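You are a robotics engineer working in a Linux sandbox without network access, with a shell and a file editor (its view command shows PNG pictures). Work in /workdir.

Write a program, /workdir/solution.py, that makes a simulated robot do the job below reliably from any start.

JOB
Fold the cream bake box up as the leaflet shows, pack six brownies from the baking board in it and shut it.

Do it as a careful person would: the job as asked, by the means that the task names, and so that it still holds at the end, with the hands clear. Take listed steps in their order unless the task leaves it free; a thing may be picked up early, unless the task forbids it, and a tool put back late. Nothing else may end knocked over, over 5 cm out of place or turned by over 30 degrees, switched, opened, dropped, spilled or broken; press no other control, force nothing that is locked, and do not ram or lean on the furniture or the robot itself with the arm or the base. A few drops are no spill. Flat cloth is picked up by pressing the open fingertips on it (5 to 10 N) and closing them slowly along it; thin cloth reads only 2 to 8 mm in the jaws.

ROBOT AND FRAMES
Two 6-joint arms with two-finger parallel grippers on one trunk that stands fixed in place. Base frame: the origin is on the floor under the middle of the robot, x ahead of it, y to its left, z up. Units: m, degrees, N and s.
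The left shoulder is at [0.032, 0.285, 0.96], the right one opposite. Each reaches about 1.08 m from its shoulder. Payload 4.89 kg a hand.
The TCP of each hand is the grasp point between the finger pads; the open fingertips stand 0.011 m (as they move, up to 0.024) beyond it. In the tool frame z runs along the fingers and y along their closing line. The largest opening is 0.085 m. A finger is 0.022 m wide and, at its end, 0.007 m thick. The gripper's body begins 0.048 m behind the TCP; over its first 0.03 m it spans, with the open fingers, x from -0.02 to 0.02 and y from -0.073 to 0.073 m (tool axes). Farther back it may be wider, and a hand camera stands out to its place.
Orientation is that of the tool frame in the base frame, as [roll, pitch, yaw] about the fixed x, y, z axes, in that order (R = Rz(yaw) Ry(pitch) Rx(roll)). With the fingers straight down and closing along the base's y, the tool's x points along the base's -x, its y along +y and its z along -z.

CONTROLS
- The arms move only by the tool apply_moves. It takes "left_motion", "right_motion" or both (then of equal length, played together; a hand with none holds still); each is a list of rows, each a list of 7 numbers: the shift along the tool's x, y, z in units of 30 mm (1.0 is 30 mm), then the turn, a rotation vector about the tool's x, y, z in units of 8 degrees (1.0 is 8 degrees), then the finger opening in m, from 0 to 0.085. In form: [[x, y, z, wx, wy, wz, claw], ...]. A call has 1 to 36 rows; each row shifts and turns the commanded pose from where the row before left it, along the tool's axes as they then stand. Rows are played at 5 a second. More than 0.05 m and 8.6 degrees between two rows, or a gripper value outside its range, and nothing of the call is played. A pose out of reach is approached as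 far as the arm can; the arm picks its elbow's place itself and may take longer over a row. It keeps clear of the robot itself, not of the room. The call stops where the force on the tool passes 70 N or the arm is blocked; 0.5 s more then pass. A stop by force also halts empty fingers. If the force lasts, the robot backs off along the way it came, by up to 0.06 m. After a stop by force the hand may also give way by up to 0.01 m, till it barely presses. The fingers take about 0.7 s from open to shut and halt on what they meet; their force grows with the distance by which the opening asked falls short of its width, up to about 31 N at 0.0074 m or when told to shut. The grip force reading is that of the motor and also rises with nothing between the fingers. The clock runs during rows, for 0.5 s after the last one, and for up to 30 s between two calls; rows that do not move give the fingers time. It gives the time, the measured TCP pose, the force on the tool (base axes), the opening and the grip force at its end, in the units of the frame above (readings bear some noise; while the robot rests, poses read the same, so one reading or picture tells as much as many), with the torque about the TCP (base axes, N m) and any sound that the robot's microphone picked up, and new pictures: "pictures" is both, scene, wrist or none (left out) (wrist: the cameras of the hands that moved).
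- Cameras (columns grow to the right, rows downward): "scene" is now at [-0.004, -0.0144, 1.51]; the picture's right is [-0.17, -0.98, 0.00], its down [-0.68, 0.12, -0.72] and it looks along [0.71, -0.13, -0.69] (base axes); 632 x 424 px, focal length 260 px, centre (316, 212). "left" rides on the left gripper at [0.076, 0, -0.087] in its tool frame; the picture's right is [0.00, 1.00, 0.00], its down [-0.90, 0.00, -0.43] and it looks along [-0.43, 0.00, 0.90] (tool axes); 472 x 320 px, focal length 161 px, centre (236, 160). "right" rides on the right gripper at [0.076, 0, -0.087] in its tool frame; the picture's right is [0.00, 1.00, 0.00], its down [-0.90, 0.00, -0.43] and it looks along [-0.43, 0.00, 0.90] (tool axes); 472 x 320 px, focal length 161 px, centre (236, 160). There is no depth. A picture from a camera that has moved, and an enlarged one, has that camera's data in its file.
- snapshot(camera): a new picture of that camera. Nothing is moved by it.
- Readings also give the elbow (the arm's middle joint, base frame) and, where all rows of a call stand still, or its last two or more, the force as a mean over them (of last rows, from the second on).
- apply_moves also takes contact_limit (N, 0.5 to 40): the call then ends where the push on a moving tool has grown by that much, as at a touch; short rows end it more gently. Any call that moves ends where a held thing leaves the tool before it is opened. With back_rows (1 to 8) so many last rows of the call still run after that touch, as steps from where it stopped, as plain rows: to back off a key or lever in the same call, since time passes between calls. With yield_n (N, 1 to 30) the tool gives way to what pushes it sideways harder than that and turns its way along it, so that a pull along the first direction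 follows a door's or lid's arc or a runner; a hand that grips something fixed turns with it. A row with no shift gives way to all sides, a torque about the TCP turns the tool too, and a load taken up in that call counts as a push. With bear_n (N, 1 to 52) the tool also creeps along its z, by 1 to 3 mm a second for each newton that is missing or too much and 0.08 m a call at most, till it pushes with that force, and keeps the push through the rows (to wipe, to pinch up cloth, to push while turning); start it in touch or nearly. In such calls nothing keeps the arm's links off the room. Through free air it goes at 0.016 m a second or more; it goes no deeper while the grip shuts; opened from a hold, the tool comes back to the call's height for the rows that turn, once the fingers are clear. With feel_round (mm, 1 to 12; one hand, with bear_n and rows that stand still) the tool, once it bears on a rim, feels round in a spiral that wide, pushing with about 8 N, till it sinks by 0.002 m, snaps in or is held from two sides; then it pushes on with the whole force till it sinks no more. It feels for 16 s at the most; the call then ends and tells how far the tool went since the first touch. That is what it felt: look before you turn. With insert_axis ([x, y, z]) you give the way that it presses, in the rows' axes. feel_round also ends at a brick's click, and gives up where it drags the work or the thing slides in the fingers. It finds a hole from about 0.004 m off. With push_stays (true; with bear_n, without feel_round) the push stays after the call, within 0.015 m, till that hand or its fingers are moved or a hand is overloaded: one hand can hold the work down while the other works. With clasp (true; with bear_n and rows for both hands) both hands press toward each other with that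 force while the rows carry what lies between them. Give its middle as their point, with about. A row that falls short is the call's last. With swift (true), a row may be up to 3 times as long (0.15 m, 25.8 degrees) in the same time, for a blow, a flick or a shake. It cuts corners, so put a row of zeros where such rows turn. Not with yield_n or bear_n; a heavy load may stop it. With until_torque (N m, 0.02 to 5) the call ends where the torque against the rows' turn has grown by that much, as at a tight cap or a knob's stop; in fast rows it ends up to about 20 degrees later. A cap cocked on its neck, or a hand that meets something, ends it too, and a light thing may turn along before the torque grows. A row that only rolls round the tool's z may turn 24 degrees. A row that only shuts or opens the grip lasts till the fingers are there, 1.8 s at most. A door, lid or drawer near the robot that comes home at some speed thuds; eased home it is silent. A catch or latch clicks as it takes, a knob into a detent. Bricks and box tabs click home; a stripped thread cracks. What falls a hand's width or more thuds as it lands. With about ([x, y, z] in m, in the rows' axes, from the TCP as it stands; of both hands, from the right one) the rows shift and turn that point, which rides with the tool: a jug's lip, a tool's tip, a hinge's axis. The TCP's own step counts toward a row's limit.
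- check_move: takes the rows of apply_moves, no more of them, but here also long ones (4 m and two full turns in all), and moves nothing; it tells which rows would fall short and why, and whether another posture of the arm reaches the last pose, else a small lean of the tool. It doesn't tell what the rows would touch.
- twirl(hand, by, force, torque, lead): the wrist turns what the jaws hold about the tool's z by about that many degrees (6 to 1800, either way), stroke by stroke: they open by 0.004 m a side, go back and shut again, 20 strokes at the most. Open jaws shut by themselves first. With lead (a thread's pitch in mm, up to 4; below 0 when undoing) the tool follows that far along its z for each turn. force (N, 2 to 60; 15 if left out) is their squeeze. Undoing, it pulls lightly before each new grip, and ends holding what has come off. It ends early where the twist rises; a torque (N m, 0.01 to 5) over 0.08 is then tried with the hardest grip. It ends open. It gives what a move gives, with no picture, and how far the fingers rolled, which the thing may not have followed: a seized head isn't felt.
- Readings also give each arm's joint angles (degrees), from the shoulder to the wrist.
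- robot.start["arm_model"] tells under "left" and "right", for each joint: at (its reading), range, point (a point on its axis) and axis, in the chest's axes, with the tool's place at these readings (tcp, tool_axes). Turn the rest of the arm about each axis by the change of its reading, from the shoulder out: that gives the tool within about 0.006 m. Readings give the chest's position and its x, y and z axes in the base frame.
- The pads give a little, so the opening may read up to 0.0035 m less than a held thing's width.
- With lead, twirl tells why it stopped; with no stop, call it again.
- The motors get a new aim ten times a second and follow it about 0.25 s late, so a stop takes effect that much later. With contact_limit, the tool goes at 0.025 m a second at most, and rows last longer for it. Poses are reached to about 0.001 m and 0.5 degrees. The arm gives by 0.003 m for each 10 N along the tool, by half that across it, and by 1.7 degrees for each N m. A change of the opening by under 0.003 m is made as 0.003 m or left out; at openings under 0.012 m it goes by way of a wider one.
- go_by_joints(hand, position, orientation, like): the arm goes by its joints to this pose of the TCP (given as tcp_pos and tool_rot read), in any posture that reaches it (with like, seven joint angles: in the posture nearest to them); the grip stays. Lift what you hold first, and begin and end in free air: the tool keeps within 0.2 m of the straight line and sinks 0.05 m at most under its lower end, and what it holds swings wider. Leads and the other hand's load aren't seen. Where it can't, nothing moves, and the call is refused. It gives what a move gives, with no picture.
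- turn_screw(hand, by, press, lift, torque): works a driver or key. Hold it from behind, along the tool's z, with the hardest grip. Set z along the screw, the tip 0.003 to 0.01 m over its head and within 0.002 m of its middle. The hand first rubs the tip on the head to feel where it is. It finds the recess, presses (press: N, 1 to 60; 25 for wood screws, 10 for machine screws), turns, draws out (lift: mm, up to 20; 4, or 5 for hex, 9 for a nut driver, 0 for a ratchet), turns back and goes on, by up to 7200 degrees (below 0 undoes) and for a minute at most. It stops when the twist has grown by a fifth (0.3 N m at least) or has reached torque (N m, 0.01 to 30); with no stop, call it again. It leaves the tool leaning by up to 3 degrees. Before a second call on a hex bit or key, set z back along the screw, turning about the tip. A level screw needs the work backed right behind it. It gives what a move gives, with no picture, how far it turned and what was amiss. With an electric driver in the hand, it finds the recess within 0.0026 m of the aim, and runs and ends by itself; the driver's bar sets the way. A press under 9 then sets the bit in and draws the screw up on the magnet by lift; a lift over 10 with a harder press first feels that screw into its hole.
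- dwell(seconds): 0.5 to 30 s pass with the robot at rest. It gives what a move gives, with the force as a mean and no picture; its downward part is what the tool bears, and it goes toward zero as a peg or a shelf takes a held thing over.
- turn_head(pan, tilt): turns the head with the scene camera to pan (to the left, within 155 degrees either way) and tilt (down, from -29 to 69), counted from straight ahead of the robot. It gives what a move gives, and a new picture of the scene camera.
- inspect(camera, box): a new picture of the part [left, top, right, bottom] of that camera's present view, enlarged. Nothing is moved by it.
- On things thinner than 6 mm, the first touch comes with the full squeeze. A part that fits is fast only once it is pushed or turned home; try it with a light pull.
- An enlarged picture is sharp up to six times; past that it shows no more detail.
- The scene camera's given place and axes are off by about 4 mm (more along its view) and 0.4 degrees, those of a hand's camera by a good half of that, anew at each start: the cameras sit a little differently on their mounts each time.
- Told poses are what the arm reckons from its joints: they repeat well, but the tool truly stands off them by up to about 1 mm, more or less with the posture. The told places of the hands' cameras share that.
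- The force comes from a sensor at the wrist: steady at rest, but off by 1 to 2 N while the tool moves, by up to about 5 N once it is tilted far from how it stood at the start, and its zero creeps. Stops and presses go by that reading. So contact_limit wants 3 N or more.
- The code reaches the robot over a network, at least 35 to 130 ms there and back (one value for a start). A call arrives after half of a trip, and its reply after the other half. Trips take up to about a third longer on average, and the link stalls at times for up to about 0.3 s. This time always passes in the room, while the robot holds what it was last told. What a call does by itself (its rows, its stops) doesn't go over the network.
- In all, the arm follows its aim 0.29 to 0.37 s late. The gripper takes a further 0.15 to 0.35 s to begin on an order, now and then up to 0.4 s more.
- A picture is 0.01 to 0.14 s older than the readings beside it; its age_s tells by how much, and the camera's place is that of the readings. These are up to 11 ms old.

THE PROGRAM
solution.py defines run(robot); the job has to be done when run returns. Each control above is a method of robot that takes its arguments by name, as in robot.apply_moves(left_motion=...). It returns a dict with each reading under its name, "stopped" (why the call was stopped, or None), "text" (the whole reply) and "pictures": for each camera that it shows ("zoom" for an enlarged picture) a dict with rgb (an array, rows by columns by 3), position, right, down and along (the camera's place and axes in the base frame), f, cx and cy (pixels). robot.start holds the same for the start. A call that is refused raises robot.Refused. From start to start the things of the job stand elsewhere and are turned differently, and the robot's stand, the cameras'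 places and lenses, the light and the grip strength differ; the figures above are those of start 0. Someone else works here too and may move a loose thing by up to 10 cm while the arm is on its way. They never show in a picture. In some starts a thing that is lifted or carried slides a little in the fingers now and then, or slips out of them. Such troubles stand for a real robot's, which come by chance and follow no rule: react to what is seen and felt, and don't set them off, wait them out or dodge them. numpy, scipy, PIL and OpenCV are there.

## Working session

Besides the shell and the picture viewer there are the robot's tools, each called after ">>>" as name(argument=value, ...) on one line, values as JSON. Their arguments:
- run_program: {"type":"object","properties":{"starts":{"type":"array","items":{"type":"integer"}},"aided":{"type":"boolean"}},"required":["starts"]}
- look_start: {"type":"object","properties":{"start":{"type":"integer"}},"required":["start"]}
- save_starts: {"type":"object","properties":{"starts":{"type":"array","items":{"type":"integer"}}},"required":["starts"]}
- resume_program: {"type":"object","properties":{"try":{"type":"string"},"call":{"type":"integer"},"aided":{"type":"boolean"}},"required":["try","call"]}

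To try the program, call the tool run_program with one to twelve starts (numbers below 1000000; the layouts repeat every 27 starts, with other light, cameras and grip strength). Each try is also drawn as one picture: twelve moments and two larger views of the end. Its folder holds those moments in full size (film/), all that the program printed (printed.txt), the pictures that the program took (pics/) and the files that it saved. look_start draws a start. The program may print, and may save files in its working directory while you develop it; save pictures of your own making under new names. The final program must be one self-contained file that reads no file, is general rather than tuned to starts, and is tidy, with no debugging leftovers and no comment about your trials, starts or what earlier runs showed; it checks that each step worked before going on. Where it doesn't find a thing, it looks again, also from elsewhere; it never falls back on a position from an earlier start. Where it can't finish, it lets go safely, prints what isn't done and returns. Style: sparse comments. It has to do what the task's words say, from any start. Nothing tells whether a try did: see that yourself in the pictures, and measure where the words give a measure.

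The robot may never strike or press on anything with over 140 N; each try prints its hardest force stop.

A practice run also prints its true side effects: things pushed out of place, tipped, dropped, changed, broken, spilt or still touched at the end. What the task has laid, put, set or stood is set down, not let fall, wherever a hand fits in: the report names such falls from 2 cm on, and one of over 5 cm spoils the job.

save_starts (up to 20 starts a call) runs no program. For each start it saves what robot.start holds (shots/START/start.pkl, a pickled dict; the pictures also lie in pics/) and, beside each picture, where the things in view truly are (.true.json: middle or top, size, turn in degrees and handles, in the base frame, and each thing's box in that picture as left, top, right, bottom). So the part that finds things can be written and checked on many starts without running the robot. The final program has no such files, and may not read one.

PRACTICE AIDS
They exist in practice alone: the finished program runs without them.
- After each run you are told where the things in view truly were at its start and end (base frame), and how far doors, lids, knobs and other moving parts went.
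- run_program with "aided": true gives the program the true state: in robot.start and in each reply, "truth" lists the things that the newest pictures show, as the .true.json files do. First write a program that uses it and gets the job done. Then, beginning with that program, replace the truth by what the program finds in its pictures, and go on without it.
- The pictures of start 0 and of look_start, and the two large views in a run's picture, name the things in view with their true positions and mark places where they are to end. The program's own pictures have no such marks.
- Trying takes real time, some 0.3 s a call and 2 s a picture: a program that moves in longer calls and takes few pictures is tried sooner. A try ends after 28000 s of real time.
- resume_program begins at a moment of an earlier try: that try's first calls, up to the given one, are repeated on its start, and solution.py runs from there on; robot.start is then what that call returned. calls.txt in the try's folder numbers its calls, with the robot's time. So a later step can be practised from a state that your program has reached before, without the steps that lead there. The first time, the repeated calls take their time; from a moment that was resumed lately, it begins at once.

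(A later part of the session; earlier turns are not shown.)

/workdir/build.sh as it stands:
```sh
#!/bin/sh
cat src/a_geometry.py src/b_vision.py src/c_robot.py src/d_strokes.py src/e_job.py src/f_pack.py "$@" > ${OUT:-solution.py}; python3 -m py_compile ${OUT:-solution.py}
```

```bash
cd /workdir; cat src/e_job.py
```

```text
# ---------------------------------------------------------------- ways to make each fold
# Each gives (hand, stroke) pairs, the best first. A hand works on its own side of the box.

def either_way(stroke, toward):
    """The stroke with the hand camera on one side and on the other, the one facing `toward` first."""
    return sorted((stroke, [pose.rolled() for pose in stroke]), key=lambda way: -way[0].R[:, 0] @ toward)


def side_of(box, table, hand):
    """The sign of the box's x on this hand's side."""
    return 1 if SIDE[hand] * box.R[:, 0] @ table.R[:, 1] > 0 else -1


def pin_ways(box, table, hand, at):
    for tilt, swing in ((25, 0), (35, 0), (35, 25), (35, -25)):
        toward = table.R @ turn(UP, swing * SIDE[hand]) @ Y * SIDE[hand]
        yield hand, either_way(press_stroke(box, at, toward @ box.R, tilt, 44, 16), UP)[0]


def first_side_ways(box, table, along, top):
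    stroke = crease_stroke(box, (-86.5, along), -X, 51.5, top, 25)
    return [(hand, way) for hand in HANDS for way in either_way(stroke, -SIDE[hand] * table.R[:, 1])]


def crease_ways(box, table, s, *crease):
    hand = max(HANDS, key=lambda hand: s * side_of(box, table, hand))
    return [(hand, way) for way in either_way(crease_stroke(box, *crease), -table.R[:, 0])]


def ear_ways(box, table, s, t):
    hand = max(HANDS, key=lambda hand: s * side_of(box, table, hand))
    return [(hand, way) for way in either_way(ear_stroke(box, s, t), -table.R[:, 0])]


def lift_ways(box, table, hinge, out, *lift):
    return [(hand, way) for rise in (42, 54) for hand in (RIGHT, LEFT) for way in either_way(
        lift_stroke(box, hinge, out, side_of(box, table, hand) * X, rise, *lift), -table.R[:, 0])]


def twist_ways(box, table, front):
    return [(hand, way) for hand in (RIGHT, LEFT) for lean in (20, 0)
            for way in either_way(twist_stroke(box, front, -lean * side_of(box, table, hand)), -box.R[:, 0])]


def roll_ways(box, table):
    return [(hand, way) for hand in (RIGHT, LEFT) for lean in (15, 0)
            for way in either_way(roll_stroke(box, -lean * side_of(box, table, hand)), -box.R[:, 0])]


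# ---------------------------------------------------------------- the job

DEPTH = 378
SQUEEZE = 6.5
FLAP_ROOM = -69
PACKED = {'z': TABLE + 3}
LOW, HIGH = TABLE + 42, TABLE + 63
TRAY_PIN, LID_PIN, LIFT_PIN = (0, 27, 3), (0, 208, 3), (0, -5, 3)
SIDES = [('side', s) for s in (-1, 1)]
WINGS = [('wing', s) for s in (-1, 1)]
LID_RANGES = {'back': (10, 95), 'lid': (-10, 95), **dict.fromkeys(WINGS, (10, 95))}
EARS = [('ear', s, t) for s in (-1, 1) for t in (1, -1)]


def gap_to(points, state, size):
    return np.linalg.norm(np.maximum(np.abs(frame_of(state).local(points)[..., :2]) - vec(*size) / 2, 0), axis=-1).min()


def apart(a, b):
    """How far the box's far corners lie apart in two states."""
    return distance(a, b) + 2.5 * abs(wrap(a['yaw'] - b['yaw']))


def overbend(attempt):
    return min(168 + 5 * attempt, 178)


def inside(brownie):
    return brownie['z'] == PACKED['z']


class Job:
    def __init__(self, robot):
        self.robot = robot
        self.hands = Hands(robot, self.clears)
        self.eyes = Eyes(robot, self.hands)
        self.box = {'x': 820.0, 'y': 120.0, 'z': TABLE, 'yaw': 0.0, **{hinge: 0.0 for hinge in CARD.hinges}}
        self.loose, self.former, self.unknown, self.close = set(), {}, {}, None
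        self.table = self.board = self.stand = self.pinned_at = None
        self.brownies, self.packed = [], []
        self.blocked = self.lid_home = False

    @property
    def frame(self):
        return frame_of(self.box)

    # ---- moving

    def clears(self, wrists):
        """Whether an arm's wrist joints keep clear of the table and of what lies on it."""
        if not self.board:
            return wrists[:, 2].min() > TABLE + 120
        depth, _, height = self.table.local(wrists).T
        low = wrists[height < 115]
        return np.hypot(np.minimum(depth, 0), height).min() > 79 and (not len(low) or self.clearance(low) > 70)

    def raised(self, pose):
        height = max(CARD.points(self.box)[:, 2].max() + 55, TABLE + 110)
        return Pose(pose.p + UP * max(0, height - pose.p[2]), pose.R, pose.gap)

    def park(self, *hands):
        ups = {hand: self.raised(self.hands.aim[hand]) for hand in hands or HANDS if hand not in self.hands.pressing}
        self.hands.go({hand: [up, *self.hands.way_home(hand, up, up.gap)] for hand, up in ups.items()})

    def from_air(self, stroke):
        return [self.raised(stroke[0]), *stroke]

    def could(self, hand, stroke):
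        return self.hands.could(hand, self.from_air(stroke))

    def route(self, hand, stroke):
        """A way through free air to the start of a stroke that the arm can then follow, or None."""
        up, entry = self.raised(self.hands.aim[hand]), stroke[0]
        for detour in ([], self.hands.way_home(hand, up, entry.gap)):
            route = [up, up.opened(entry.gap), *detour, self.raised(entry), entry]
            if self.hands.can(hand, route + stroke[1:]):
                return route

    def reach(self, ways):
        """Go to the start of the first way that can be followed; returns its hand and the rest of its stroke."""
        for hand, stroke in ways:
            route = self.route(hand, stroke)
            if route:
                self.hands.go({hand: route})
                return hand, stroke[1:]
        raise Trouble('the place is out of reach')

    def approach(self, ways):
        """Like reach, and make sure that the box has not been moved meanwhile."""
        way = self.reach(ways)
        self.check_box()
        return way

    def let_go(self):
        """Open any hold, draw the hands back along their fingers and bring them to rest."""
        hands = self.hands
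        hands.pressing, hands.laden = {}, None
        for hand in HANDS:
            aim = hands.aim[hand]
            if aim.p[2] < self.raised(aim).p[2]:
                loosened = aim.opened(max(aim.gap, 20) if hands.pose(hand).gap > aim.gap + 1.5 else aim.gap)
                with contextlib.suppress(Trouble):
                    hands.go({hand: slow(12, [loosened, loosened + aim.R[:, 2] * -45])})
        for hand in HANDS:
            try:
                self.park(hand)
            except Trouble:
                hands.swing_home(hand)

    def unpin(self):
        hands, self.hands.pressing = list(self.hands.pressing), {}
        for hand in hands:
            self.hands.go({hand: slow(15, [self.hands.aim[hand] + 30 * UP])})
        self.park()

    def teams(self, box, ways, at):
        """The ways for one hand to hold the card down at this place that let the other make the fold."""
        for hand, stroke in ways(box):
            if self.could(hand, stroke):
                for holder, pin in pin_ways(box, self.table, OTHER[hand], at):
                    turns = (holder, self.from_air(pin)), (hand, self.from_air(stroke))
                    if self.could(holder, pin) and self.hands.allowed(*turns):
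                        yield holder, pin

    def can_fold(self, ways, at):
        return lambda box: any(self.teams(box, ways, at))

    def pin(self, ways, at):
        """Hold the card down with one hand so that the other can fold it; first move the box if it stands badly."""
        self.unpin()
        if self.stand and not (self.stands_well() and any(self.teams(self.frame, ways, at))):
            self.move_box(*self.stand, [self.can_fold(ways, at)])
        hand, (near, pressed) = self.approach(self.teams(self.frame, ways, at))
        self.hands.go({hand: [near]}, guard=7)
        free = self.hands.force(hand)[2]
        self.hands.go({hand: [pressed]})
        self.hands.pressing, self.pinned_at = {hand: pressed}, at
        if self.hands.force(hand)[2] - free < 12:
            raise Trouble('the card is not held down')
        self.check_box()

    def fold(self, ways, at, *expected):
        """Make one stroke on the pinned card, then measure the hinges that it has moved."""
        def free_ways():
            return [(hand, stroke) for hand, stroke in ways(self.frame) if hand not in self.hands.pressing]

        if not (self.hands.pressing and self.pinned_at == at and any(self.route(*way) for way in free_ways())):
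            self.pin(ways, at)
        hand, stroke = self.reach(free_ways())
        self.expect(*expected)
        self.hands.go({hand: stroke})
        self.park()
        self.look()

    def repeat(self, what, done, step, tries=5):
        """Do a step till it has worked."""
        for attempt in range(tries):
            if done():
                return
            try:
                step(attempt)
            except Trouble as trouble:
                print(f'{what}: {trouble}; trying again')
                self.let_go()
                self.look()
        if not done():
            raise Trouble(f'{what} did not work')

    # ---- looking

    def view(self, hand, point, roll, height):
        """A picture from the hand's camera over a point, or None if it cannot get there."""
        toward = unit((self.hands.arms[hand].points[0] - point) * (1, 1, 0))
        turns = [turn(np.cross(UP, toward), lean) @ turn(UP, roll) @ DOWN for lean in (0, 12, 24, 36)]
        sight = HAND_CAMERA + vec(-0.1, 0, 1) * height
        try:
            self.reach([(hand, [Pose(point - R @ sight, R, 0)]) for R in turns])
        except Trouble:
            return None
        return self.eyes.snap(hand)

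    def zoom(self, margin):
        return self.eyes.zoom(np.vstack(CARD.polygons(self.box)), margin)

    def from_above(self, point, height):
        """One hand camera's picture of this point, if either hand gets there."""
        self.unpin()
        picture = next(filter(None, (self.view(hand, point, 0, height) for hand in (RIGHT, LEFT))), None)
        self.park()
        return [picture] if picture else []

    def box_pictures(self):
        """Ever wider and other views of the box, each with the distance within which to search it."""
        near = self.from_above(self.frame.world(self.close), 220) if self.close else []
        yield [self.zoom(30), *near], 0
        self.park()
        yield [self.zoom(130)], 130
        self.unpin()
        yield [self.zoom(320)], 320
        yield [*self.from_above(self.frame.origin, 340), self.zoom(150)], 150

    def expect(self, angles, unknown, close=None):
        """Note where a stroke is to leave these hinges. The next look searches the unknown ones
        through their ranges, and sees the place `close` from near by."""
        self.former, self.unknown, self.close = {hinge: self.box[hinge] for hinge in angles}, unknown, close
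        self.box.update(angles)
        self.loose.update(angles)

    def find_box(self, pictures, reach):
        guesses = [self.box, {**self.box, **self.former}] if self.former else [self.box]
        guesses += [search_card(guess, pictures[0], reach) for guess in guesses if reach]
        return max((locate_card(guess, pictures, self.loose, self.unknown) for guess in guesses),
                   key=lambda result: merit(result[0], pictures))

    def look(self):
        """Find the box and the angles of its hinges."""
        for pictures, reach in self.box_pictures():
            state, support = self.find_box(pictures, reach)
            if support > (0.7 if reach else 0.82):
                self.box, self.former, self.unknown, self.close = state, {}, {}, None
                return
        raise Trouble('the box is not to be seen')

    def box_in_place(self):
        state, support = self.find_box([self.zoom(30)], 0)
        if support < 0.85:
            state, support = self.find_box([self.zoom(110)], 110)
        return support > 0.55 and apart(state, self.box) < 5

    def check_box(self):
        if not self.box_in_place():
            raise Trouble('the box has been moved')

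    def find_blank(self, mounts, pictures=()):
        """Fit the flat blank and these cameras' mounts to each other."""
        state, support = fit(CARD, card_look, self.box, [self.zoom(40), *pictures], {'x': 30, 'y': 30, 'yaw': 10},
                             (24, 18, 12, 8, 6, 4, 2.5, 2.5), mounts)
        if support > 0.75:
            self.box = state
        return support > 0.75

    def calibrate(self):
        """Find the blank and correct all three cameras on it."""
        mounts = [(self.eyes.mounts['scene'], vec(4, 4, 10, 0.4, 0.4, 0.4))]
        mounts += [(self.eyes.mounts[hand], vec(2.3, 2.3, 5, 0.25, 0.25, 0.25)) for hand in HANDS]
        pan, tilt = self.robot.start['head pan, tilt']
        for extra in (0, 0, 0, 20, -20):
            if extra:
                self.robot.turn_head(pan=pan + extra, tilt=tilt)
            for mount, _ in mounts:
                mount[:] = 0
            self.box = search_card(self.box, self.eyes.snap('scene'), 320)
            if self.find_blank(mounts[:1]):
                pictures = []
                for hand, along in ((LEFT, 250), (RIGHT, -130)):
                    point = self.frame.world((0, along, 0))
                    pictures += [self.view(hand, point, *view) for view in ((-65, 300), (0, 170), (65, 300))]
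                    self.park()
                if self.box_in_place() and self.find_blank(mounts, filter(None, pictures)):
                    return
        raise Trouble('the blank is not to be seen')

    def floor_at(self, point):
        if np.abs(self.frame.local(point)[:2]).max() < 86:
            return TABLE + 3
        return TABLE + 10 * (gap_to(point, self.board, (150, 250)) == 0)

    def board_pictures(self):
        """Views of the places where the board may be, each with a guess and the distance within which to search."""
        self.park()
        wide = self.eyes.snap('scene')
        guesses = [self.board] if self.board else []
        guesses += [at_frame(self.box, self.table.child(200, along, 0)) for along in (-300, 300)]
        for guess in guesses:
            board, share = find_board(wide, guess, 260, self.box)
            if share > 0.45:
                yield self.eyes.zoom(np.vstack(BOARD.polygons(board)), 110), board, 24
        for guess in guesses:
            yield from ((picture, guess, 200) for picture in self.from_above(frame_of(guess).origin, 340))

    def beside_box(self, picture):
        picture.brown[picture.cover(CARD.polygons(self.box))] = 0
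        return picture

    def find_goods(self):
        """Find the board and the brownies on it and around it."""
        for picture, guess, reach in self.board_pictures():
            board, share = find_board(picture, guess, reach, self.box)
            if share > 0.35:
                self.board = board
                found = find_brownies(self.beside_box(picture), self.table, self.floor_at)
                self.brownies = found[:6 - len(self.packed)]
                return
        raise Trouble('the baking board is not to be seen')

    def table_pictures(self, guess):
        yield self.eyes.snap('scene')
        yield from self.from_above(guess.origin, 400)

    def find_table(self):
        guess = Frame(self.box['x'] - 130, self.box['y'], TABLE, 0)
        for picture in self.table_pictures(guess):
            rough, _ = find_table_edge(picture, guess, 190, 60, 5, self.box)
            closer = self.eyes.zoom(rough.world([(0, -450, 0), (0, 450, 0)]), 40)
            edge, clear = find_table_edge(closer, rough, 14, 2, 1, self.box)
            if clear > 0.05:
                self.table = edge.child(0, edge.local((600, 40, TABLE))[1], 0)
                return
        raise Trouble("the table's edge is not to be seen")

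    def survey(self):
        self.hands.go({hand: [REST[hand]] for hand in HANDS})
        self.hands.rest_joints = {hand: self.hands.joints(hand) for hand in HANDS}
        self.calibrate()
        self.find_table()
        self.find_goods()

    # ---- moving the box

    def clearance(self, points):
        gaps = [gap_to(points, state, (43, 52)) for state in self.brownies]
        return min([gap_to(points, self.board, (150, 250)), *gaps])

    def station(self, depth, yaw, folds=()):
        """A place along the table's edge that leaves room for the hands and lets them make these folds."""
        outline = self.frame.local(CARD.points(self.box))
        ears = vec(*[(x, y, 0) for x in (-225, -180, 180, 225) for y in range(70, 190, 10)])
        places = [place for place in (self.table.child(depth, along, yaw) for along in range(-100, 500, 20))
                  if self.clearance(place.world(outline)) > 25
                  and (yaw > -45 or all(gap_to(place.world(ears), state, (43, 52)) > 0 for state in self.brownies))
                  and self.table.local(place.origin)[1] > self.table.local(frame_of(self.board).origin)[1]]
        best = -1, None
        for place in sorted(places, key=lambda place: abs(self.table.local(place.origin)[1]))[:16]:
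            count = sum(bool(fold(place)) for fold in folds)
            if count > best[0]:
                best = count, place
            if count == len(folds):
                break
        if not best[1]:
            raise Trouble('there is no room for the box')
        return best[1]

    def way_to(self, goal):
        """The frames through which the box slides to goal, clear of the things on the table."""
        start, table = self.frame, self.table
        outline = start.local(CARD.points(self.box))[::3]
        a, b, swing = table.local(start.origin), table.local(goal.origin), wrap(goal.yaw - start.yaw)
        deepest = max(DEPTH, table.local(start.world(outline))[:, 0].max())
        room = min(12, self.clearance(start.world(outline)))
        frames = []
        for t in span(0, 1, 1 / max(abs(swing) / 6, np.linalg.norm(b - a) / 20, 1)):
            (depth, along, _), yaw = a + (b - a) * t, start.yaw + swing * t - table.yaw
            depth -= max(0, table.local(table.child(depth, along, yaw).world(outline))[:, 0].max() - deepest)
            places = [table.child(depth, along + extra, yaw) for extra in range(0, 200, 4)]
            frames.append(next((place for place in places if self.clearance(place.world(outline)) >= room), places[0]))
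        return frames

    def drag(self, goal):
        """Slide the flat blank under two fingertips."""
        def ways():
            frames, toward = self.way_to(Frame(*goal.origin, self.box['yaw'])), -self.table.R[:, 0] @ self.frame.R
            for tilt, hand in itertools.product((0, 15, 30), HANDS):
                hover, near, pressed = press_stroke(self.frame, (10, 30, 3), toward, tilt, 70, 5)
                slide = slow(12, [pressed + 1.05 * (frame.origin - self.frame.origin) for frame in frames])
                yield from ((hand, way) for way in either_way([hover, near, pressed, *slide], -X))

        hand, (near, *slide) = self.approach(ways())
        self.hands.go({hand: [near]}, guard=7)
        self.hands.go({hand: slide})
        self.box = at_frame(self.box, Frame(*goal.origin, self.box['yaw']))
        self.park()
        self.look()

    def carry(self, goal):
        """Pinch a side wall and slide the box to goal."""
        def ways():
            frames = [self.frame, *self.way_to(goal), goal]
            walls = [s for _, s in SIDES if self.box['side', s] > 60]
            for lean, hand, s in itertools.product((0, 20, -20), HANDS, walls):
                stroke = carry_stroke(frames, s, lean)
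                yield from ((hand, way) for way in either_way(stroke, -X))

        hand, (down, pinch, *slide, release, up) = self.approach(ways())
        self.hands.go({hand: [down]}, guard=7)
        self.hands.go({hand: [pinch] * 2})
        if not 1 < self.hands.pose(hand).gap < 6:
            raise Trouble('the wall is not between the fingers')
        self.hands.laden = hand
        self.hands.go({hand: slide})
        self.hands.laden = None
        self.box = at_frame(self.box, goal)
        self.hands.go({hand: [release, release, up]})
        self.park()
        self.look()

    def stands_well(self):
        depth, yaw = self.stand
        return (abs(self.table.local(self.frame.origin)[0] - depth) < 15
                and abs(wrap(self.box['yaw'] - self.table.yaw - yaw)) < 8)

    def move_box(self, depth, yaw, folds=()):
        """Stand the box so far from the table's edge and turned so."""
        self.unpin()
        self.find_goods()
        self.stand, goal = (depth, yaw), self.station(depth, yaw, folds)
        self.repeat('moving the box', lambda: apart(self.box, at_frame(self.box, goal)) < 12,
                    lambda _: self.carry(goal))

    # ---- folding

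    def fold_side(self, s, ways, at):
        side, ears = ('side', s), [ear for ear in EARS if ear[1] == s]
        self.fold(ways, at, {side: 85, **dict.fromkeys(ears, -28)}, {side: (0, 92), **dict.fromkeys(ears, (-60, 10))})

    def fold_first_side(self, attempt):
        """Pull the blank to the table's edge till a side overhangs it, and fold that side."""
        yaw, outline = wrap(self.box['yaw'] - self.table.yaw), self.frame.local(CARD.points(self.box))
        along = 1.3 * yaw
        at = 30, along / 2, 3

        def ways(box):
            return first_side_ways(box, self.table, along, overbend(attempt))

        def overhangs():
            shift = self.table.local(self.frame.origin) - self.table.local(goal.origin)
            return -14 < shift[0] < 10 and abs(shift[1]) < 10

        self.unpin()
        depth, now, _ = self.table.local(self.frame.origin)
        depth -= self.table.local(self.frame.world((-120, along, 0)))[0] + 34
        places = [self.table.child(depth, now + extra, yaw) for extra in sorted(range(-200, 201, 20), key=abs)]
        places = [place for place in places if self.clearance(place.world(outline)) > 12]
        goal = next(filter(self.can_fold(ways, at), places), None)
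        if not goal:
            raise Trouble('there is no room for the blank')
        self.repeat('pulling the blank to the edge', overhangs, lambda _: self.drag(goal))
        self.fold_side(-1, ways, at)

    def second_side_ways(self, top):
        return lambda box: crease_ways(box, self.table, 1, (86.5, -50), X, 51.5, top, 25)

    def ear_ways(self, ear):
        return lambda box: ear_ways(box, self.table, *ear[1:])

    def front_ways(self, box):
        return lift_ways(box, self.table, (0, -91.5), -Y, 91.5, 30, 88, 0, 40)

    def fold_sides(self):
        self.repeat('folding a side', lambda: self.box['side', -1] > 76, self.fold_first_side)
        folds = [self.second_side_ways(168), *map(self.ear_ways, EARS), self.front_ways,
                 lambda box: twist_ways(box, self.table, 36), lambda box: roll_ways(box, self.table)]
        self.move_box(15, -90, [self.can_fold(ways, TRAY_PIN) for ways in folds])
        self.repeat('folding a side', lambda: self.box['side', 1] > 76,
                    lambda attempt: self.fold_side(1, self.second_side_ways(overbend(attempt)), TRAY_PIN))

    def fold_ears(self):
        for ear in EARS:
            self.repeat('folding an ear', lambda: self.box[ear] > 68,
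                        lambda _: self.fold(self.ear_ways(ear), TRAY_PIN, {ear: 92}, {ear: (-50, 130)}))

    def fold_front(self):
        def step(_):
            creased = self.box['top'] + self.box['inner'] > 35
            self.repeat('lifting the front wall', lambda: self.box['front'] > (25 if creased else 31),
                        lambda _: self.fold(self.front_ways, TRAY_PIN, {'front': 40}, {'front': (0, 80)}), 3)
            if not creased:
                self.fold(lambda box: twist_ways(box, self.table, self.box['front']), TRAY_PIN,
                          {'front': 38, 'top': 49}, {'front': (10, 70), 'top': (0, 90)})
            rolled = {'front': 90, 'top': 80, 'inner': 100, **dict.fromkeys(SIDES + EARS, 90)}
            self.fold(lambda box: roll_ways(box, self.table), TRAY_PIN, rolled,
                      {'front': (0, 100), 'inner': (0, 130), 'top': (0, 110)}, (0, -50, 50))

        self.repeat('rolling the front wall', lambda: self.box['front'] > 80, step, 6)

    def seat_front(self):
        def ways(stroke, *options):
            return [(hand, way) for option in options for hand in (RIGHT, LEFT)
                    for way in either_way(stroke(self.frame, *option), -self.table.R[:, 1])]

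        def work(ways):
            hand, (near, *rest) = self.approach(ways)
            self.hands.go({hand: [near]}, guard=7)
            self.hands.go({hand: rest})
            self.park()

        def step(attempt):
            if attempt:
                work(ways(squeeze_stroke, *(((0, 45, -45)[attempt % 3], lean) for lean in (0, 15, -15))))
            work(ways(seat_stroke, (-X, 0), (-X, 15)))
            self.box.update(front=90, top=90, inner=90)
            self.loose -= {'front', 'top', 'inner'}
            self.look()

        self.move_box(150, 0)
        self.repeat('locking the front wall', lambda: self.hands.clicks >= 2 and self.box['top'] == 90, step, 5)

    def fold_lid_flaps(self):
        def flap_ways(top):
            return lambda box: lift_ways(box, self.table, (0, 315.3), Y, 70, 27, top, 15, 70)

        def wing_ways(s, top):
            return lambda box: crease_ways(box, self.table, s, (s * 82.1, 277), s * X, 42.4, top, 1)

        folds = [self.can_fold(ways, LID_PIN) for ways in (flap_ways(165), wing_ways(-1, 95), wing_ways(1, 95))]
        self.move_box(245, 90, folds)
        self.repeat("folding the lid's flap", lambda: self.box['flap'] > 84,
                    lambda attempt: self.fold(flap_ways(overbend(attempt) - 3), LID_PIN,
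                                              {'flap': 92}, {'flap': (0, 120)}))
        # The wings keep most of their spring: it is their rub on the side walls that holds the lid shut.
        for wing in WINGS:
            self.repeat('folding a wing', lambda: self.box[wing] > 33,
                        lambda _: self.fold(wing_ways(wing[1], 95), LID_PIN, {wing: 46}, {wing: (0, 90)}))

    def lid_ways(self, box, hands=(RIGHT, LEFT), top=66, rises=(42, 55), start=-5):
        return [(hand, way) for rise in rises for hand in hands for way in either_way(
            crease_stroke(box, (25 * side_of(box, self.table, hand), 91.5), Y, 223, top, 25, rise, start),
            SIDE[hand] * self.table.R[:, 1])]

    def raise_lid(self):
        unknown = {'back': (0, 60), 'lid': (-10, 20)}
        self.repeat('raising the lid', lambda: self.box['back'] + self.box['lid'] > 12,
                    lambda _: self.fold(self.lid_ways, LIFT_PIN, {'back': 22, 'lid': 0}, unknown))
```

```bash
cd /workdir; cat src/d_strokes.py; sed -n 150,178p runs/057_start113/calls.txt | cut -c1-260
```

```text
# ---------------------------------------------------------------- strokes
# A stroke is a list of poses for one hand, laid out in the box's frame. Its first pose is in free air.
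# Card springs back to about half of its fold, so every crease is bent far past its final angle.

def leaning(toward, tilt):
    return axes(-(toward * sin(tilt) + UP * cos(tilt)), np.cross(UP, toward))


def slanted(out, rise):
    """The tool that points in from the side `out`, `rise` degrees above level, and its upper face's normal."""
    normal = UP * cos(rise) - out * sin(rise)
    return axes(-(out * cos(rise) + UP * sin(rise)), normal), normal


def press_stroke(box, at, toward, tilt, gap, depth):
    """Hover, nearly touch, press down on the card with both fingertips."""
    R = leaning(toward, tilt)
    hover, near, pressed = (box.tool(at + UP * (z + 11 * sin(tilt)), R, gap) for z in (72, 6, -depth))
    return [hover, near, *slow(9, [pressed])]


def crease_stroke(box, hinge, out, length, top, rows, rise=42, start=-10):
    """Shut fingers slide under an overhanging panel, lift it and bend it over to `top`."""
    R, normal = slanted(out, rise)

    def at(angle, back=0):
        along, under = out * cos(angle) + UP * sin(angle), out * sin(angle) - UP * cos(angle)
        if angle <= rise:
            tip = length * along + 14 * R[:, 2] - 7 * normal
        else:
            tip = (length - 14) * along - 6 * np.clip(3 * cos(angle - rise), -1, 1) * normal
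        return box.tool(vec(*hinge, 1.5) + tip + 1.5 * under - back * R[:, 2], R)

    bend = [at(start), *map(at, span(start, top, 9)), *[at(top)] * rows]
    return [at(start, 40), *slow(14, bend), *slow(25, [*map(at, span(top, top / 3, 14)), at(top / 3, 35)])]


def lift_stroke(box, hinge, out, side, rise, edge, radius, top, rows, rest):
    """Shut fingers come from the side under an overhanging panel and swing it up to `top`."""
    R, _ = slanted(side, rise)
    finger = np.array([R @ (x, y * (7 + t / 6), -t) for x in (-11, 11) for y in (-1, 1) for t in range(0, 40, 2)])
    finger = finger[finger @ side <= 16]

    def at(angle):
        along, under = out * cos(angle) + UP * sin(angle), out * sin(angle) - UP * cos(angle)
        touch = vec(*hinge, 1.5) + side * (edge - 16) + along * radius + 1.5 * under
        return box.tool(touch - under * (finger @ under).min(), R)

    low, step, away = -np.degrees(7 / radius) - 2, min(12, np.degrees(18 / radius)), box.R @ side * 70
    swing = [at(low), *map(at, span(low, top, step)), *[at(top)] * rows, *map(at, span(top, rest - 10, step))]
    return [at(low) + away, *slow(18, swing), at(rest - 10) + away]


def ear_stroke(box, s, t):
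    """The open jaws sweep an ear in, then squeeze it against its side wall, which they leave upright."""
    def at(depth, along, height=20, gap=50, angle=88):
        up, inward = vec(s * cos(angle), 0, sin(angle)), vec(-s * sin(angle), 0, cos(angle))
        tip = vec(s * 86.5, t * (88.1 + along), 1.5) + inward * depth + up * height
        return box.tool(tip, axes(-up, inward), gap)

    sweep = [at(33 * sin(a) - 1.5 * cos(a) - 11 * np.clip((100 - a) / 20, 0, 1) - 25, 33 * cos(a) + 1.5 * sin(a) + 11)
             for a in span(-30, 125, 14)]
    squeeze = [at(2, -24), *[at(2, -24, 20, 10, 93)] * 5, at(4, -24, 65, 13, 93)]
    return [at(-72, 40, 70), *slow(14, [at(-72, 40), *sweep, *squeeze])]


def front_line(angle):
    return vec(0, -cos(angle), sin(angle))


def twist_stroke(box, front, lean):
    """Loose jaws over the inner wall twist a crease into the wall's top."""
    def at(wall, angle, gap, beyond):
        tip = vec(0, -91.5, 1.5) + 51 * front_line(wall) + (beyond + 11 * abs(sin(lean))) * front_line(angle)
        return box.tool(tip, axes(X * sin(lean) - front_line(angle) * cos(lean), -front_line(angle + 90)), gap)

    take = [(front, front, 60, 20), *[(front, front, 8, 20)] * 3, (44, 44, 8, 20), (44, 44, 8, -2)]
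    twist = [(42, 60, 8, -2), (39, 75, 8, -1), (36, 90, 8, 1), (32, 105, 8, 3), (29, 120, 8, 3),
             *[(26, 133, 8, 3)] * 17]
    leave = [(30, 115, 8, 5), (35, 98, 30, 8), (35, 98, 50, 20), (35, 98, 50, 75)]
    return [at(front, front, 60, 72), *(pose for pace, part in ((14, take), (10, twist), (14, leave))
                                        for pose in slow(pace, [at(*values) for values in part]))]


def roll_stroke(box, lean):
    """One finger backs the front wall while the other rolls the inner wall over the ears and down."""
    def at(front, top, inner, rise, radius, gap=None, back=0):
        along, normal, total = vec(0, cos(rise), -sin(rise)), vec(0, sin(rise), cos(rise)), front + top + inner
        crease = vec(0, -91.5, 1.5) + 51 * front_line(front) + 7 * front_line(front + top)
        touch = crease + radius * front_line(total) + 1.5 * front_line(total - 90)
        touch -= normal * 7 * np.clip((rise + 100 - total) / 20, 0, 1)
        gap = gap or max((touch[1] + 93) / sin(rise), normal @ (touch - (0, -93, 53)))
        tip = touch - normal * gap / 2 - along * (back + 11 * abs(sin(lean)))
        return box.tool(tip, axes(along * cos(lean) + X * sin(lean), -normal), gap)

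    roll = [(25, 52, 2, 52, 24, 48), (40, 58, 2, 52, 24, 48), (55, 64, 3, 52, 24, 48), (68, 70, 4, 52, 24, 46),
            (80, 76, 5, 54, 24, 44), (90, 84, 8, 56, 26), (90, 92, 13, 62, 29), *[(90, 98, 22, 68, 33)] * 3,
            (90, 98, 37, 78, 38), *[(90, 98, 52, 90, 43)] * 3, (90, 94, 62, 97, 43)]
    squeeze = [*[(90, 92, 66, 98, 43)] * 2, *[(90, 82, 86, 100, 41)] * 3, *[(90, 74, 102, 100, 39)] * 3,
               *[(90, 70, 110, 100, 38)] * 2, *[(90, 70, 110, 100, 38, 21)] * 2, *[(90, 70, 110, 100, 50, 21)] * 6,
               *[(90, 84, 96, 90, 47)] * 4]
    shut = [at(*values).opened(0) for values in squeeze]
    release = [shut[-1].opened(gap) for gap in (12, 12, 18, 30)]
    work = [*(at(*values) for values in roll), *shut, *release]
    return [at(*roll[0], 15), *slow(8, work), *slow(20, [release[-1] + 75 * UP])]


def seat_stroke(box, toward, tilt):
    """Shut fingertips press the rolled wall down till its tabs click into the slots."""
    hover, near, pressed = (box.tool((0, -87.5, z + 11 * sin(tilt)), leaning(toward, tilt)) for z in (85, 64, 38))
    return [hover, near, *slow(4, [pressed] * 5), *slow(12, [hover])]


def squeeze_stroke(box, along, lean):
    """The jaws squeeze the rolled wall flat at its foot and draw it down."""
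    def at(height, gap):
        return box.tool((along, -87.5, height + 11 * abs(sin(lean))), axes(X * sin(lean) - UP * cos(lean), Y), gap)

    return [at(85, 44), at(15, 44), *slow(3, [*[at(15, 0)] * 2, *[at(5, 0)] * 5, at(12, 0), at(12, 40)]), at(85, 40)]


def carry_stroke(frames, s, lean):
    """The jaws pinch a side wall and slide the box through these frames."""
    def at(box, gap, height=23):
        return box.tool((s * 86.5, 15, 1.5 + height + 11 * abs(sin(lean))), axes(-UP, X) @ turn(Y, lean), gap)

    first, last = frames[0], frames[-1]
    return [at(first, 36, 85), at(first, 36), *slow(25, [at(box, 0) for box in frames]), at(last, 30), at(last, 30, 85)]


def brownie_grip(spot, lean, gap):
    """The jaws across a brownie that stands at spot, closing along the spot's y."""
    return spot.tool((8 * sin(lean), 0, 9 + 10 * abs(sin(lean))), turn(Y, -lean) @ DOWN, gap)


def lid_point(back, lid, along):
    return vec(0, 91.5 + 51.2 * cos(back) + along * cos(back + lid), 1.5 + 51.2 * sin(back) + along * sin(back + lid))


def wing_stroke(box, s, back, lid, wing):
    """Upright shut fingers push a wing in by its edge, then their tips draw the lid over by it."""
    def at(back, lid, out, depth=29, tilt=25):
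        R = axes(-vec(s * sin(tilt), 0, cos(tilt)), -s * Y)
        inside = vec(0, -sin(back + lid), cos(back + lid))
        return box.tool(lid_point(back, lid, 122) + inside * depth + s * X * (83.6 + out) + 11 * R[:, 0], R)

    def edge(angle, away=0):
        return at(back, lid, 42 * cos(angle) + away, 42 * sin(angle) - 13, 25 * np.clip((angle - 70) / 20, 0, 1))

    press = [*map(edge, span(wing - 8, 80, 8)), at(back, lid, -3)]
    swing = [at(angle, lid + (angle - back) / 8, -3) for angle in span(back, 90, 5)]
    swing += [at(90, angle, -3) for angle in span(lid + (90 - back) / 8, 66, 6)]
    leave = [at(90, 66, away) + away / 2 * UP for away in (3, 6, 12, 40)]
    return [edge(wing, 20), *slow(6, press), *slow(12, swing), *slow(10, leave)]


def poke(box, point, normal, along):
    """Shut fingers that point along `along` and just touch the plane through point."""
    R = axes(along, UP)
    return box.tool(point + normal * (11 * abs(R[:, 0] @ normal) + 7 * abs(R[:, 1] @ normal)), R)


def push_stroke(box, s, lid):
    """Shut fingertips push the lid down from this angle till it is home."""
    def at(angle, away=0):
        outside = vec(0, cos(angle), sin(angle))
        point = lid_point(90, angle, 135) + outside * (1.5 + away) + s * 15 * X
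        return poke(box, point, outside, -vec(s * 0.55, 0.35, 0.75))

    return [at(lid, 30), *slow(8, map(at, (lid - 4, 73, 76, 79, 83, 87, 91, 94)))]


def steer_stroke(box, s, lean):
    """Shut fingertips just above the front wall bend the lid's flap inward while it comes down."""
    def at(lid, flap, away=0):
        hinge, angle = lid_point(90, lid, 172.8), lid + flap
        outside, along = vec(0, cos(angle), sin(angle)), vec(0, -sin(angle), cos(angle))
        point = hinge + along * (66 - hinge[2]) / along[2] + outside * (1.5 + away) + s * 30 * X
        return poke(box, point, outside, -vec(s * 0.67, -lean, 0.67))

    near, clear, aside = at(73, 85, 8), at(79, 108, 18), box.R @ vec(s * 90, 0, 25)
    return [near + aside, near, *slow(6, [at(lid, 108) for lid in (73, 73, 76, 79)]), *slow(12, [clear, clear + aside])]


150 281.4 s check_move
151 286.1 s apply_moves
152 294.0 s apply_moves
153 296.6 s apply_moves
154 299.2 s apply_moves
155 302.5 s apply_moves
156 307.3 s apply_moves
157 308.4 s apply_moves
158 308.4 s check_move
159 314.4 s apply_moves
160 314.5 s snapshot
161 319.4 s apply_moves
162 319.5 s inspect
163 324.2 s apply_moves
164 324.3 s inspect
165 328.8 s apply_moves
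166 328.9 s inspect
167 333.8 s apply_moves
168 333.8 s check_move
169 338.3 s apply_moves
170 338.4 s snapshot
171 342.6 s apply_moves
172 342.7 s inspect
173 350.4 s apply_moves
174 351.5 s apply_moves
```

```bash
cd /workdir; cat dbg.py; cat lg.sh; cat dev.sh; ls runs | tail -70 | tr '\n' ' '
```

```text
# ======== development layer
import builtins,time,traceback
np.set_printoptions(legacy='1.25')
np.set_printoptions(suppress=True,precision=1,linewidth=200)
T0=time.time()
def print(*a):
    with open('log.txt','a') as f: builtins.print(*a,file=f)
NAMES={'front wall':'front','wall top':'top','inner wall':'inner','back wall':'back','lid':'lid','lid flap':'flap'}
for w,s_ in(('left',-1),('right',1)): NAMES.update({f'{w} side':('side',s_),f'{w} lid wing':('wing',s_),f'{w} back ear':('ear',s_,1),f'{w} front ear':('ear',s_,-1)})
def short(h): return h if isinstance(h,str) else h[0][0]+'LR'[h[1]>0]+('' if len(h)<3 else 'fb'[h[2]>0])
def true_state(truth):
    T={t['name'][15:]:t for t in truth or [] if t['name'].startswith('cream')}
    out={NAMES[k]:t['now'] for k,t in T.items() if 'now' in t}
    M={'left side':(-86.5,0),'right side':(86.5,0),'back wall':(0,91.5),'front wall':(0,-91.5)}
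    if abs(out.get('back',9))<1:
        M['lid']=(0,142.7)
        if abs(out.get('lid',9))<1: M.update({'lid flap':(0,315.3),'left lid wing':(-82.1,229.5),'right lid wing':(82.1,229.5)})
    a=[M[k] for k in M if k in T]; b=[T[k]['pivot'][:2] for k in M if k in T]
    if '' in T: a.append((0,0)); b.append(T['']['centre'][:2])
    if len(a)>1:
        a=np.array(a)@[1,1j]; b=np.array(b)@[1000,1000j]
        w=np.sum((b-b.mean())*np.conj(a-a.mean())); w/=abs(w); o=b.mean()-w*a.mean()
        out.update(x=o.real,y=o.imag,yaw=np.degrees(np.angle(w)))
    return out
class Spy:
    def __init__(s,robot): s._r=robot; s.start=dict(robot.start); s.Refused=robot.Refused; s.n=RESUME['n'] if RESUME else 0; s.truth=None; s.t=0; s.last=None
    def __getattr__(s,name):
        def call(**k):
            s.n+=1; r=getattr(s._r,name)(**k)
            if name=='apply_moves' and s.truth and not any(f.name in('view','from_above') for f in traceback.extract_stack()): s.truth=None
            if r.get('truth') is not None and r.get('pictures'): s.truth=list({t['name'] if t['name']!='brownie' else str(np.round(t['centre'],2)):t for t in (s.truth or [])+r['truth']}.values())
            if r.get('pictures'): s.last=list(r['pictures'].values())[0]
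            s.t=r.get('time_s',s.t)
            if name=='check_move':
                if 'every row' not in r['text']: print(f'   #{s.n} check',' '.join(r['text'].split())[:170])
            elif name=='apply_moves':
                extra=[l for l in r['text'].split('\n') if not l.startswith(('time_s','left_','right_','chest','head','left joints','right joints','stops so far'))]
                extra=[l for l in extra if not l.startswith('hardest press')]
                if any('arm' in l for l in extra): extra.append(str({h[0]:r[h+'_joint angles'] for h in HANDS}))
                if extra: print(f'   #{s.n} !',' | '.join(extra).replace('; the commanded pose is now the measured one','').replace('the held thing left the tool','left')[:330])
                F={h[0]:np.round(r[h+'_wrist_force']).astype(int).tolist() for h in HANDS if h+'_motion' in k and np.linalg.norm(r[h+'_wrist_force'])>6 and h not in JOB.hands.pressing}
                if F and VERBOSE: print(f'   #{s.n} force',F)
                if TRACE and min(r[h+'_tcp_pos'][2] for h in HANDS if h+'_motion' in k and h not in JOB.hands.pressing or h+'_motion' in k and len(k)==1)<TRACE_Z and len(list(k.values())[0])>min(2,TRACE_ROWS-1) and TRACE_IF(): s.peek(r,k)
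            return r
        return call
    def peek(s,r,k):
        T={}; ims=[]
        for cam in TRACE_CAMS:
            s.n+=1
            if cam=='scene':
                px=JOB.eyes.wide.project(JOB.frame.world((0,TRACE_AT,50))); q=s._r.inspect(camera='scene',box=[int(v) for v in(*np.maximum(px-(66,50),0),*np.minimum(px+(66,50),(632,424)))])
            else: q=s._r.snapshot(camera=next(h for h in HANDS if h+'_motion' in k and (h not in JOB.hands.pressing or len(k)==1)) if cam=='hand' else cam)
            T.update(true_state(q.get('truth'))); im=list(q['pictures'].values())[0]['rgb']
            cv2.imwrite(f'peek_{s.n:03d}.jpg',cv2.putText(cv2.resize(im[:,:,::-1],(400,300)),str(s.n),(5,20),0,.6,(0,255,255),2))
        print(f'    peek#{s.n}',' '.join(f"{short(h)}={v:.1f}" for h,v in T.items() if h in (*TRACE,'x','y','yaw')),{h[0]:(JOB.frame.local(vec(*r[h+'_tcp_pos'])*1000).round().astype(int).tolist(),np.round(r[h+'_wrist_force']@JOB.frame.R).astype(int).tolist(),round(r[h+'_finger_gap']*1000)) for h in HANDS if h+'_motion' in k})
TRACE_IN=None
_rep=Job.repeat
TRIES=None
def repeat(j,what,done,step,tries=5): return _rep(j,what,done,step,TRIES or tries)
Job.repeat=repeat
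def TRACE_IF(): return not TRACE_IN or any(f.name in TRACE_IN for f in traceback.extract_stack()) and not any(f.name in('reach','park','pin','unpin','carry') for f in traceback.extract_stack())
_go=Hands.go
def go(h,paths,guard=None):
    global ROWS
    ROWS=TRACE_ROWS if TRACE and TRACE_IF() else 36
    try: return _go(h,paths,guard)
    finally: ROWS=36
Hands.go=go; TRACE_ROWS=8
TRACE=None; TRACE_Z=1.0; TRACE_CAMS=['scene']; TRACE_AT=50
def compare(state,support):
    t=true_state(JOB.robot.truth); o=''
    if 'x' in t:
        e=frame_of({**t,'z':TABLE}).local(frame_of(state).origin); o=f"e=({e[0]:.1f},{e[1]:.1f},{wrap(state['yaw']-t['yaw']):.1f})"
    o+=f' sup={support:.2f}'
    for h in CARD.hinges:
        if h in JOB.loose or abs(t.get(h,state[h])-state[h])>4: o+=f" {short(h)}={state[h]:.0f}"+(f"/{t[h]:.0f}" if h in t else '')
    return o
_find=Job.find_box
def find_box(j,pictures,reach):
    guess=dict(j.box); former=dict(j.former); t0=time.process_time()
    state,support=_find(j,pictures,reach)
    who=traceback.extract_stack()[-2].name
    text=compare(state,support)
    if who=='box_in_place': text=' '.join(text.split()[:2])+f' d={apart(state,guess):.1f}'
    print(f'  #{j.robot.n} t={j.robot.t:.0f} {"here" if who=="box_in_place" else who}{reach or ""}',text)
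    DUMP.append(dict(n=j.robot.n,guess=guess,guesses=[guess]+[{**guess,**former}]*bool(former),loose=list(j.loose),unknown=dict(j.unknown),state=dict(state),truth=true_state(j.robot.truth),
        mounts={k:v.copy() for k,v in j.eyes.mounts.items()},pics=[(p.n,p.camera,p.solids) for p in pictures],reach=reach))
    return state,support
Job.find_box=find_box
_pic=Eyes.picture
def picture(e,data,camera):
    p=_pic(e,data,camera); p.n=e.robot.n; p.camera=camera; p.solids=[x.astype(np.float32) for h in HANDS for x in e.hands.solids(h)]; return p
Eyes.picture=picture
_blank=Job.find_blank
def find_blank(j,mounts,pictures=()):
    ok=_blank(j,mounts,pictures); print(f'  #{j.robot.n} blank',ok,compare(j.box,0)[:22],*(m for m,_ in mounts)); return ok
Job.find_blank=find_blank
DUMP=[]
_fb=fit_brownie
def fit_brownie(guess,picture,reach): return _told(_fb(guess,picture,reach),guess)
_sb=settle_brownie
def settle_brownie(guess,picture,slack): return _told(_sb(guess,picture,slack),guess)
def _told(o,guess):
    who=traceback.extract_stack()[-3].name
    if who in('hover_over','pack_one','straighten'):
        t=[b for b in JOB.robot.truth or [] if b['name']=='brownie']; t=min(t,key=lambda b:np.hypot(b['centre'][0]*1000-guess['x'],b['centre'][1]*1000-guess['y'])) if t else None
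        print(f'  #{JOB.robot.n} {who}',o and f"d=({o['x']-guess['x']:.1f},{o['y']-guess['y']:.1f},{wrap(o['yaw']-guess['yaw'],180):.0f}) sup={o['support']:.2f}",t and berr(o or guess,t))
        if not o or SAVE: cv2.imwrite(f'fb_{JOB.robot.n:03d}.png',JOB.robot.last['rgb'][:,:,::-1])
    return o
SAVE=False; LETGO=True
def berr(o,t): return f"err=({o['x']-t['centre'][0]*1000:.1f},{o['y']-t['centre'][1]*1000:.1f},z{o['z']+11.3-t['centre'][2]*1000:.0f},{wrap(o['yaw']-t['yaw'],180):.0f})"
_fp=Job.count_brownies
def find_packed(j):
    _fp(j); L=lambda p:'(%.0f,%.0f)'%tuple(j.frame.local(p)[:2])
    t=[vec(*b['centre'])*1000 for b in j.robot.truth or [] if b['name']=='brownie']
    print(f'  #{j.robot.n} t={j.robot.t:.0f} out={len(j.brownies)} in',' '.join('(%.0f,%.0f)%.0f'%(x,y,wrap(a+90,180)) for x,y,a in j.packed),'true',' '.join(L(p)+(f'z{p[2]:.0f}' if p[2]>757 else '') for p in t if np.abs(j.frame.local(p)[:2]).max()<100))
Job.count_brownies=find_packed
_sh=Job.shows
def shows(j,picture,b):
    top=top_of(b); clear=(CARD.first_hit(j.box,picture.eye,top)[0]>1)&(picture.read(1-picture.grey,top)>.5)
    for o in j.in_box(): clear&=np.isinf(BROWNIE.first_hit(o,picture.eye,top)[0])|(o==b)
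    v=picture.read(picture.brown,top[clear]).mean() if clear.any() else -1; r=_sh(j,picture,b)
    with open('shows.txt','a') as f: builtins.print(picture.camera,j.robot.n,clear.sum(),round(float(v),2),file=f)
    if not r or v<.6: print(f'  #{j.robot.n} shows {picture.camera} n={clear.sum()} v={v:.2f}'); cv2.imwrite(f'fb_{JOB.robot.n:03d}.png',JOB.robot.last['rgb'][:,:,::-1])
    return r
Job.shows=shows
_draw=Hands.go
def go2(h,paths,guard=None):
    r=_draw(h,paths,guard)
    if traceback.extract_stack()[-2].name=='press_lid' and max(map(len,paths.values()))>25:
        hand=next(iter(paths)); print(f'  #{h.robot.n} home short={h.pose(hand).p[2]-h.aim[hand].p[2]:.1f} F={h.force(hand)}')
    return r
Hands.go=go2
def snapshot_state(j,k):
    r=lambda d:{a:round(float(b),2) for a,b in d.items()}
    return dict(k=k,n=j.robot.n,box=r(j.box),loose=list(j.loose),table=[*j.table.origin.tolist(),float(j.table.yaw)],board=r(j.board),brownies=[r(b) for b in j.brownies],
        mounts={a:b.tolist() for a,b in j.eyes.mounts.items()},clicks=j.hands.clicks,rest={h:q.tolist() for h,q in j.hands.rest_joints.items()},model=j.robot.start['arm_model'],
        gaps={h:j.hands.aim[h].gap for h in HANDS},
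        pressing={h:(q.p.tolist(),q.R.tolist(),q.gap,q.pace,j.pinned_at) for h,q in j.hands.pressing.items()},extra={a:getattr(j,a) for a in('packed','stand') if hasattr(j,a)})
def run(robot):
    global JOB
    import pickle
    robot=Spy(robot)
    if RESUME:
        robot.start['arm_model']=RESUME['model']
        if 'left_tcp_pos' not in robot.start: robot.start.update(robot.dwell(seconds=.5))
    j=JOB=Job(robot); first=0
    if RESUME:
        R=RESUME; j.box=R['box']; j.loose=set(R['loose']); j.table=Frame(*R['table']); j.board=R['board']; j.brownies=R['brownies']; j.hands.clicks=R['clicks']; first=R['k']
        j.hands.rest_joints={h:np.array(q) for h,q in R['rest'].items()}
        for a,b in R['mounts'].items(): j.eyes.mounts[a][:]=b
        for h in HANDS: j.hands.aim[h].gap=R['gaps'][h]
        for h,(p,RR,g,pace,at) in R.get('pressing',{}).items(): j.hands.pressing[h]=j.hands.aim[h]=Pose(p,np.array(RR),g,pace); j.pinned_at=at if isinstance(at,tuple) else tuple(j.frame.local(at).round())
        j.packed=[tuple(p) if not isinstance(p,dict) else (*j.frame.local(frame_of(p).origin)[:2],p['yaw']-j.box['yaw']) for p in R.get('extra',{}).get('packed',[])]
        j.eyes.snap('scene'); j.stand=R.get('extra',{}).get('stand',{2:(15,-90),3:(15,-90),4:(15,-90),5:(150,0),6:(245,90),7:(245,90),8:(125,90)}.get(first))
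    steps='survey fold_sides fold_ears fold_front seat_front fold_lid_flaps raise_lid pack shut'.split()
    for k,name in list(enumerate(steps))[first:LAST]:
        if k:
            with open('states.txt','a') as f: builtins.print(repr(snapshot_state(j,k)),file=f)
        print(f'== {k} {name} #{robot.n} t={robot.t:.0f} real={time.time()-T0:.0f}')
        try: getattr(j,name)()
        except Exception as e:
            print('STOP',name,repr(e))
            if not isinstance(e,Trouble): print(traceback.format_exc()[-900:])
            elif LETGO: j.let_go()
            break
        if len(j.brownies)+len(j.packed)!=6 and k<7: print('  brownies?',len(j.brownies))
        if k==0: print('  table',j.table.origin,round(j.table.yaw,1),j.frame.origin,len(j.brownies))
    else:
        if LAST and LAST<9:
            with open('states.txt','a') as f: builtins.print(repr(snapshot_state(j,LAST)),file=f)
    pickle.dump(DUMP,open('dump.pkl','wb'))
    print(f'== end #{robot.n} t={robot.t:.0f} real={time.time()-T0:.0f}')
#!/bin/bash
# lg.sh run_dir : log without the settled hinges
sed -E 's/ e[LR][fb]=(8[5-9]|9[0-4])(\/(8[5-9]|9[0-4]))?//g; s/ s[LR]=(8[6-9]|9[0-4])(\/(8[6-9]|9[0-4]))?//g; s/stopped in row/row/; s/the force on the tool changed.*tool got/touch/; s/; the commanded pose is now the measured one//' runs/$1/log.txt | cut -c1-${W:-230}
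#!/bin/bash
# dev.sh LAST [run_dir stage]  -> solution.py with the development layer
R=None; [ -n "$2" ] && R=$(grep "^{'k': $3," $(find runs/$2 -name states.txt) | tail -1)
printf "LAST=$1\nVERBOSE=${V:-1}\nRESUME=%s\n" "$R" > /tmp/cfg.py; echo "$X" >> /tmp/cfg.py
sh build.sh dbg.py /tmp/cfg.py; [ -n "$2" ] && echo "$R" | cut -c1-30; true
045_start28 045_start32 045_start35 045_start38 045_start39 045_start41 045_start42 045_start44 045_start47 045_start49 045_start52 046_start26 047_start26 048_start26 048_start27 048_start29 048_start30 048_start31 048_start33 048_start34 048_start36 048_start39 048_start40 048_start41 048_start42 049_start30 050_start30 051_start30 052_start37 052_start43 052_start45 052_start46 052_start48 052_start50 053_start54 053_start55 053_start56 053_start58 053_start59 053_start64 053_start68 053_start71 053_start76 053_start78 054_start100 054_start101 054_start102 054_start103 054_start104 054_start105 054_start106 054_start107 054_start108 054_start109 054_start110 054_start111 055_start110 056_start110 057_start112 057_start113 057_start114 057_start115 057_start116 057_start117 057_start118 057_start119 057_start120 057_start121 057_start122 057_start123 
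```

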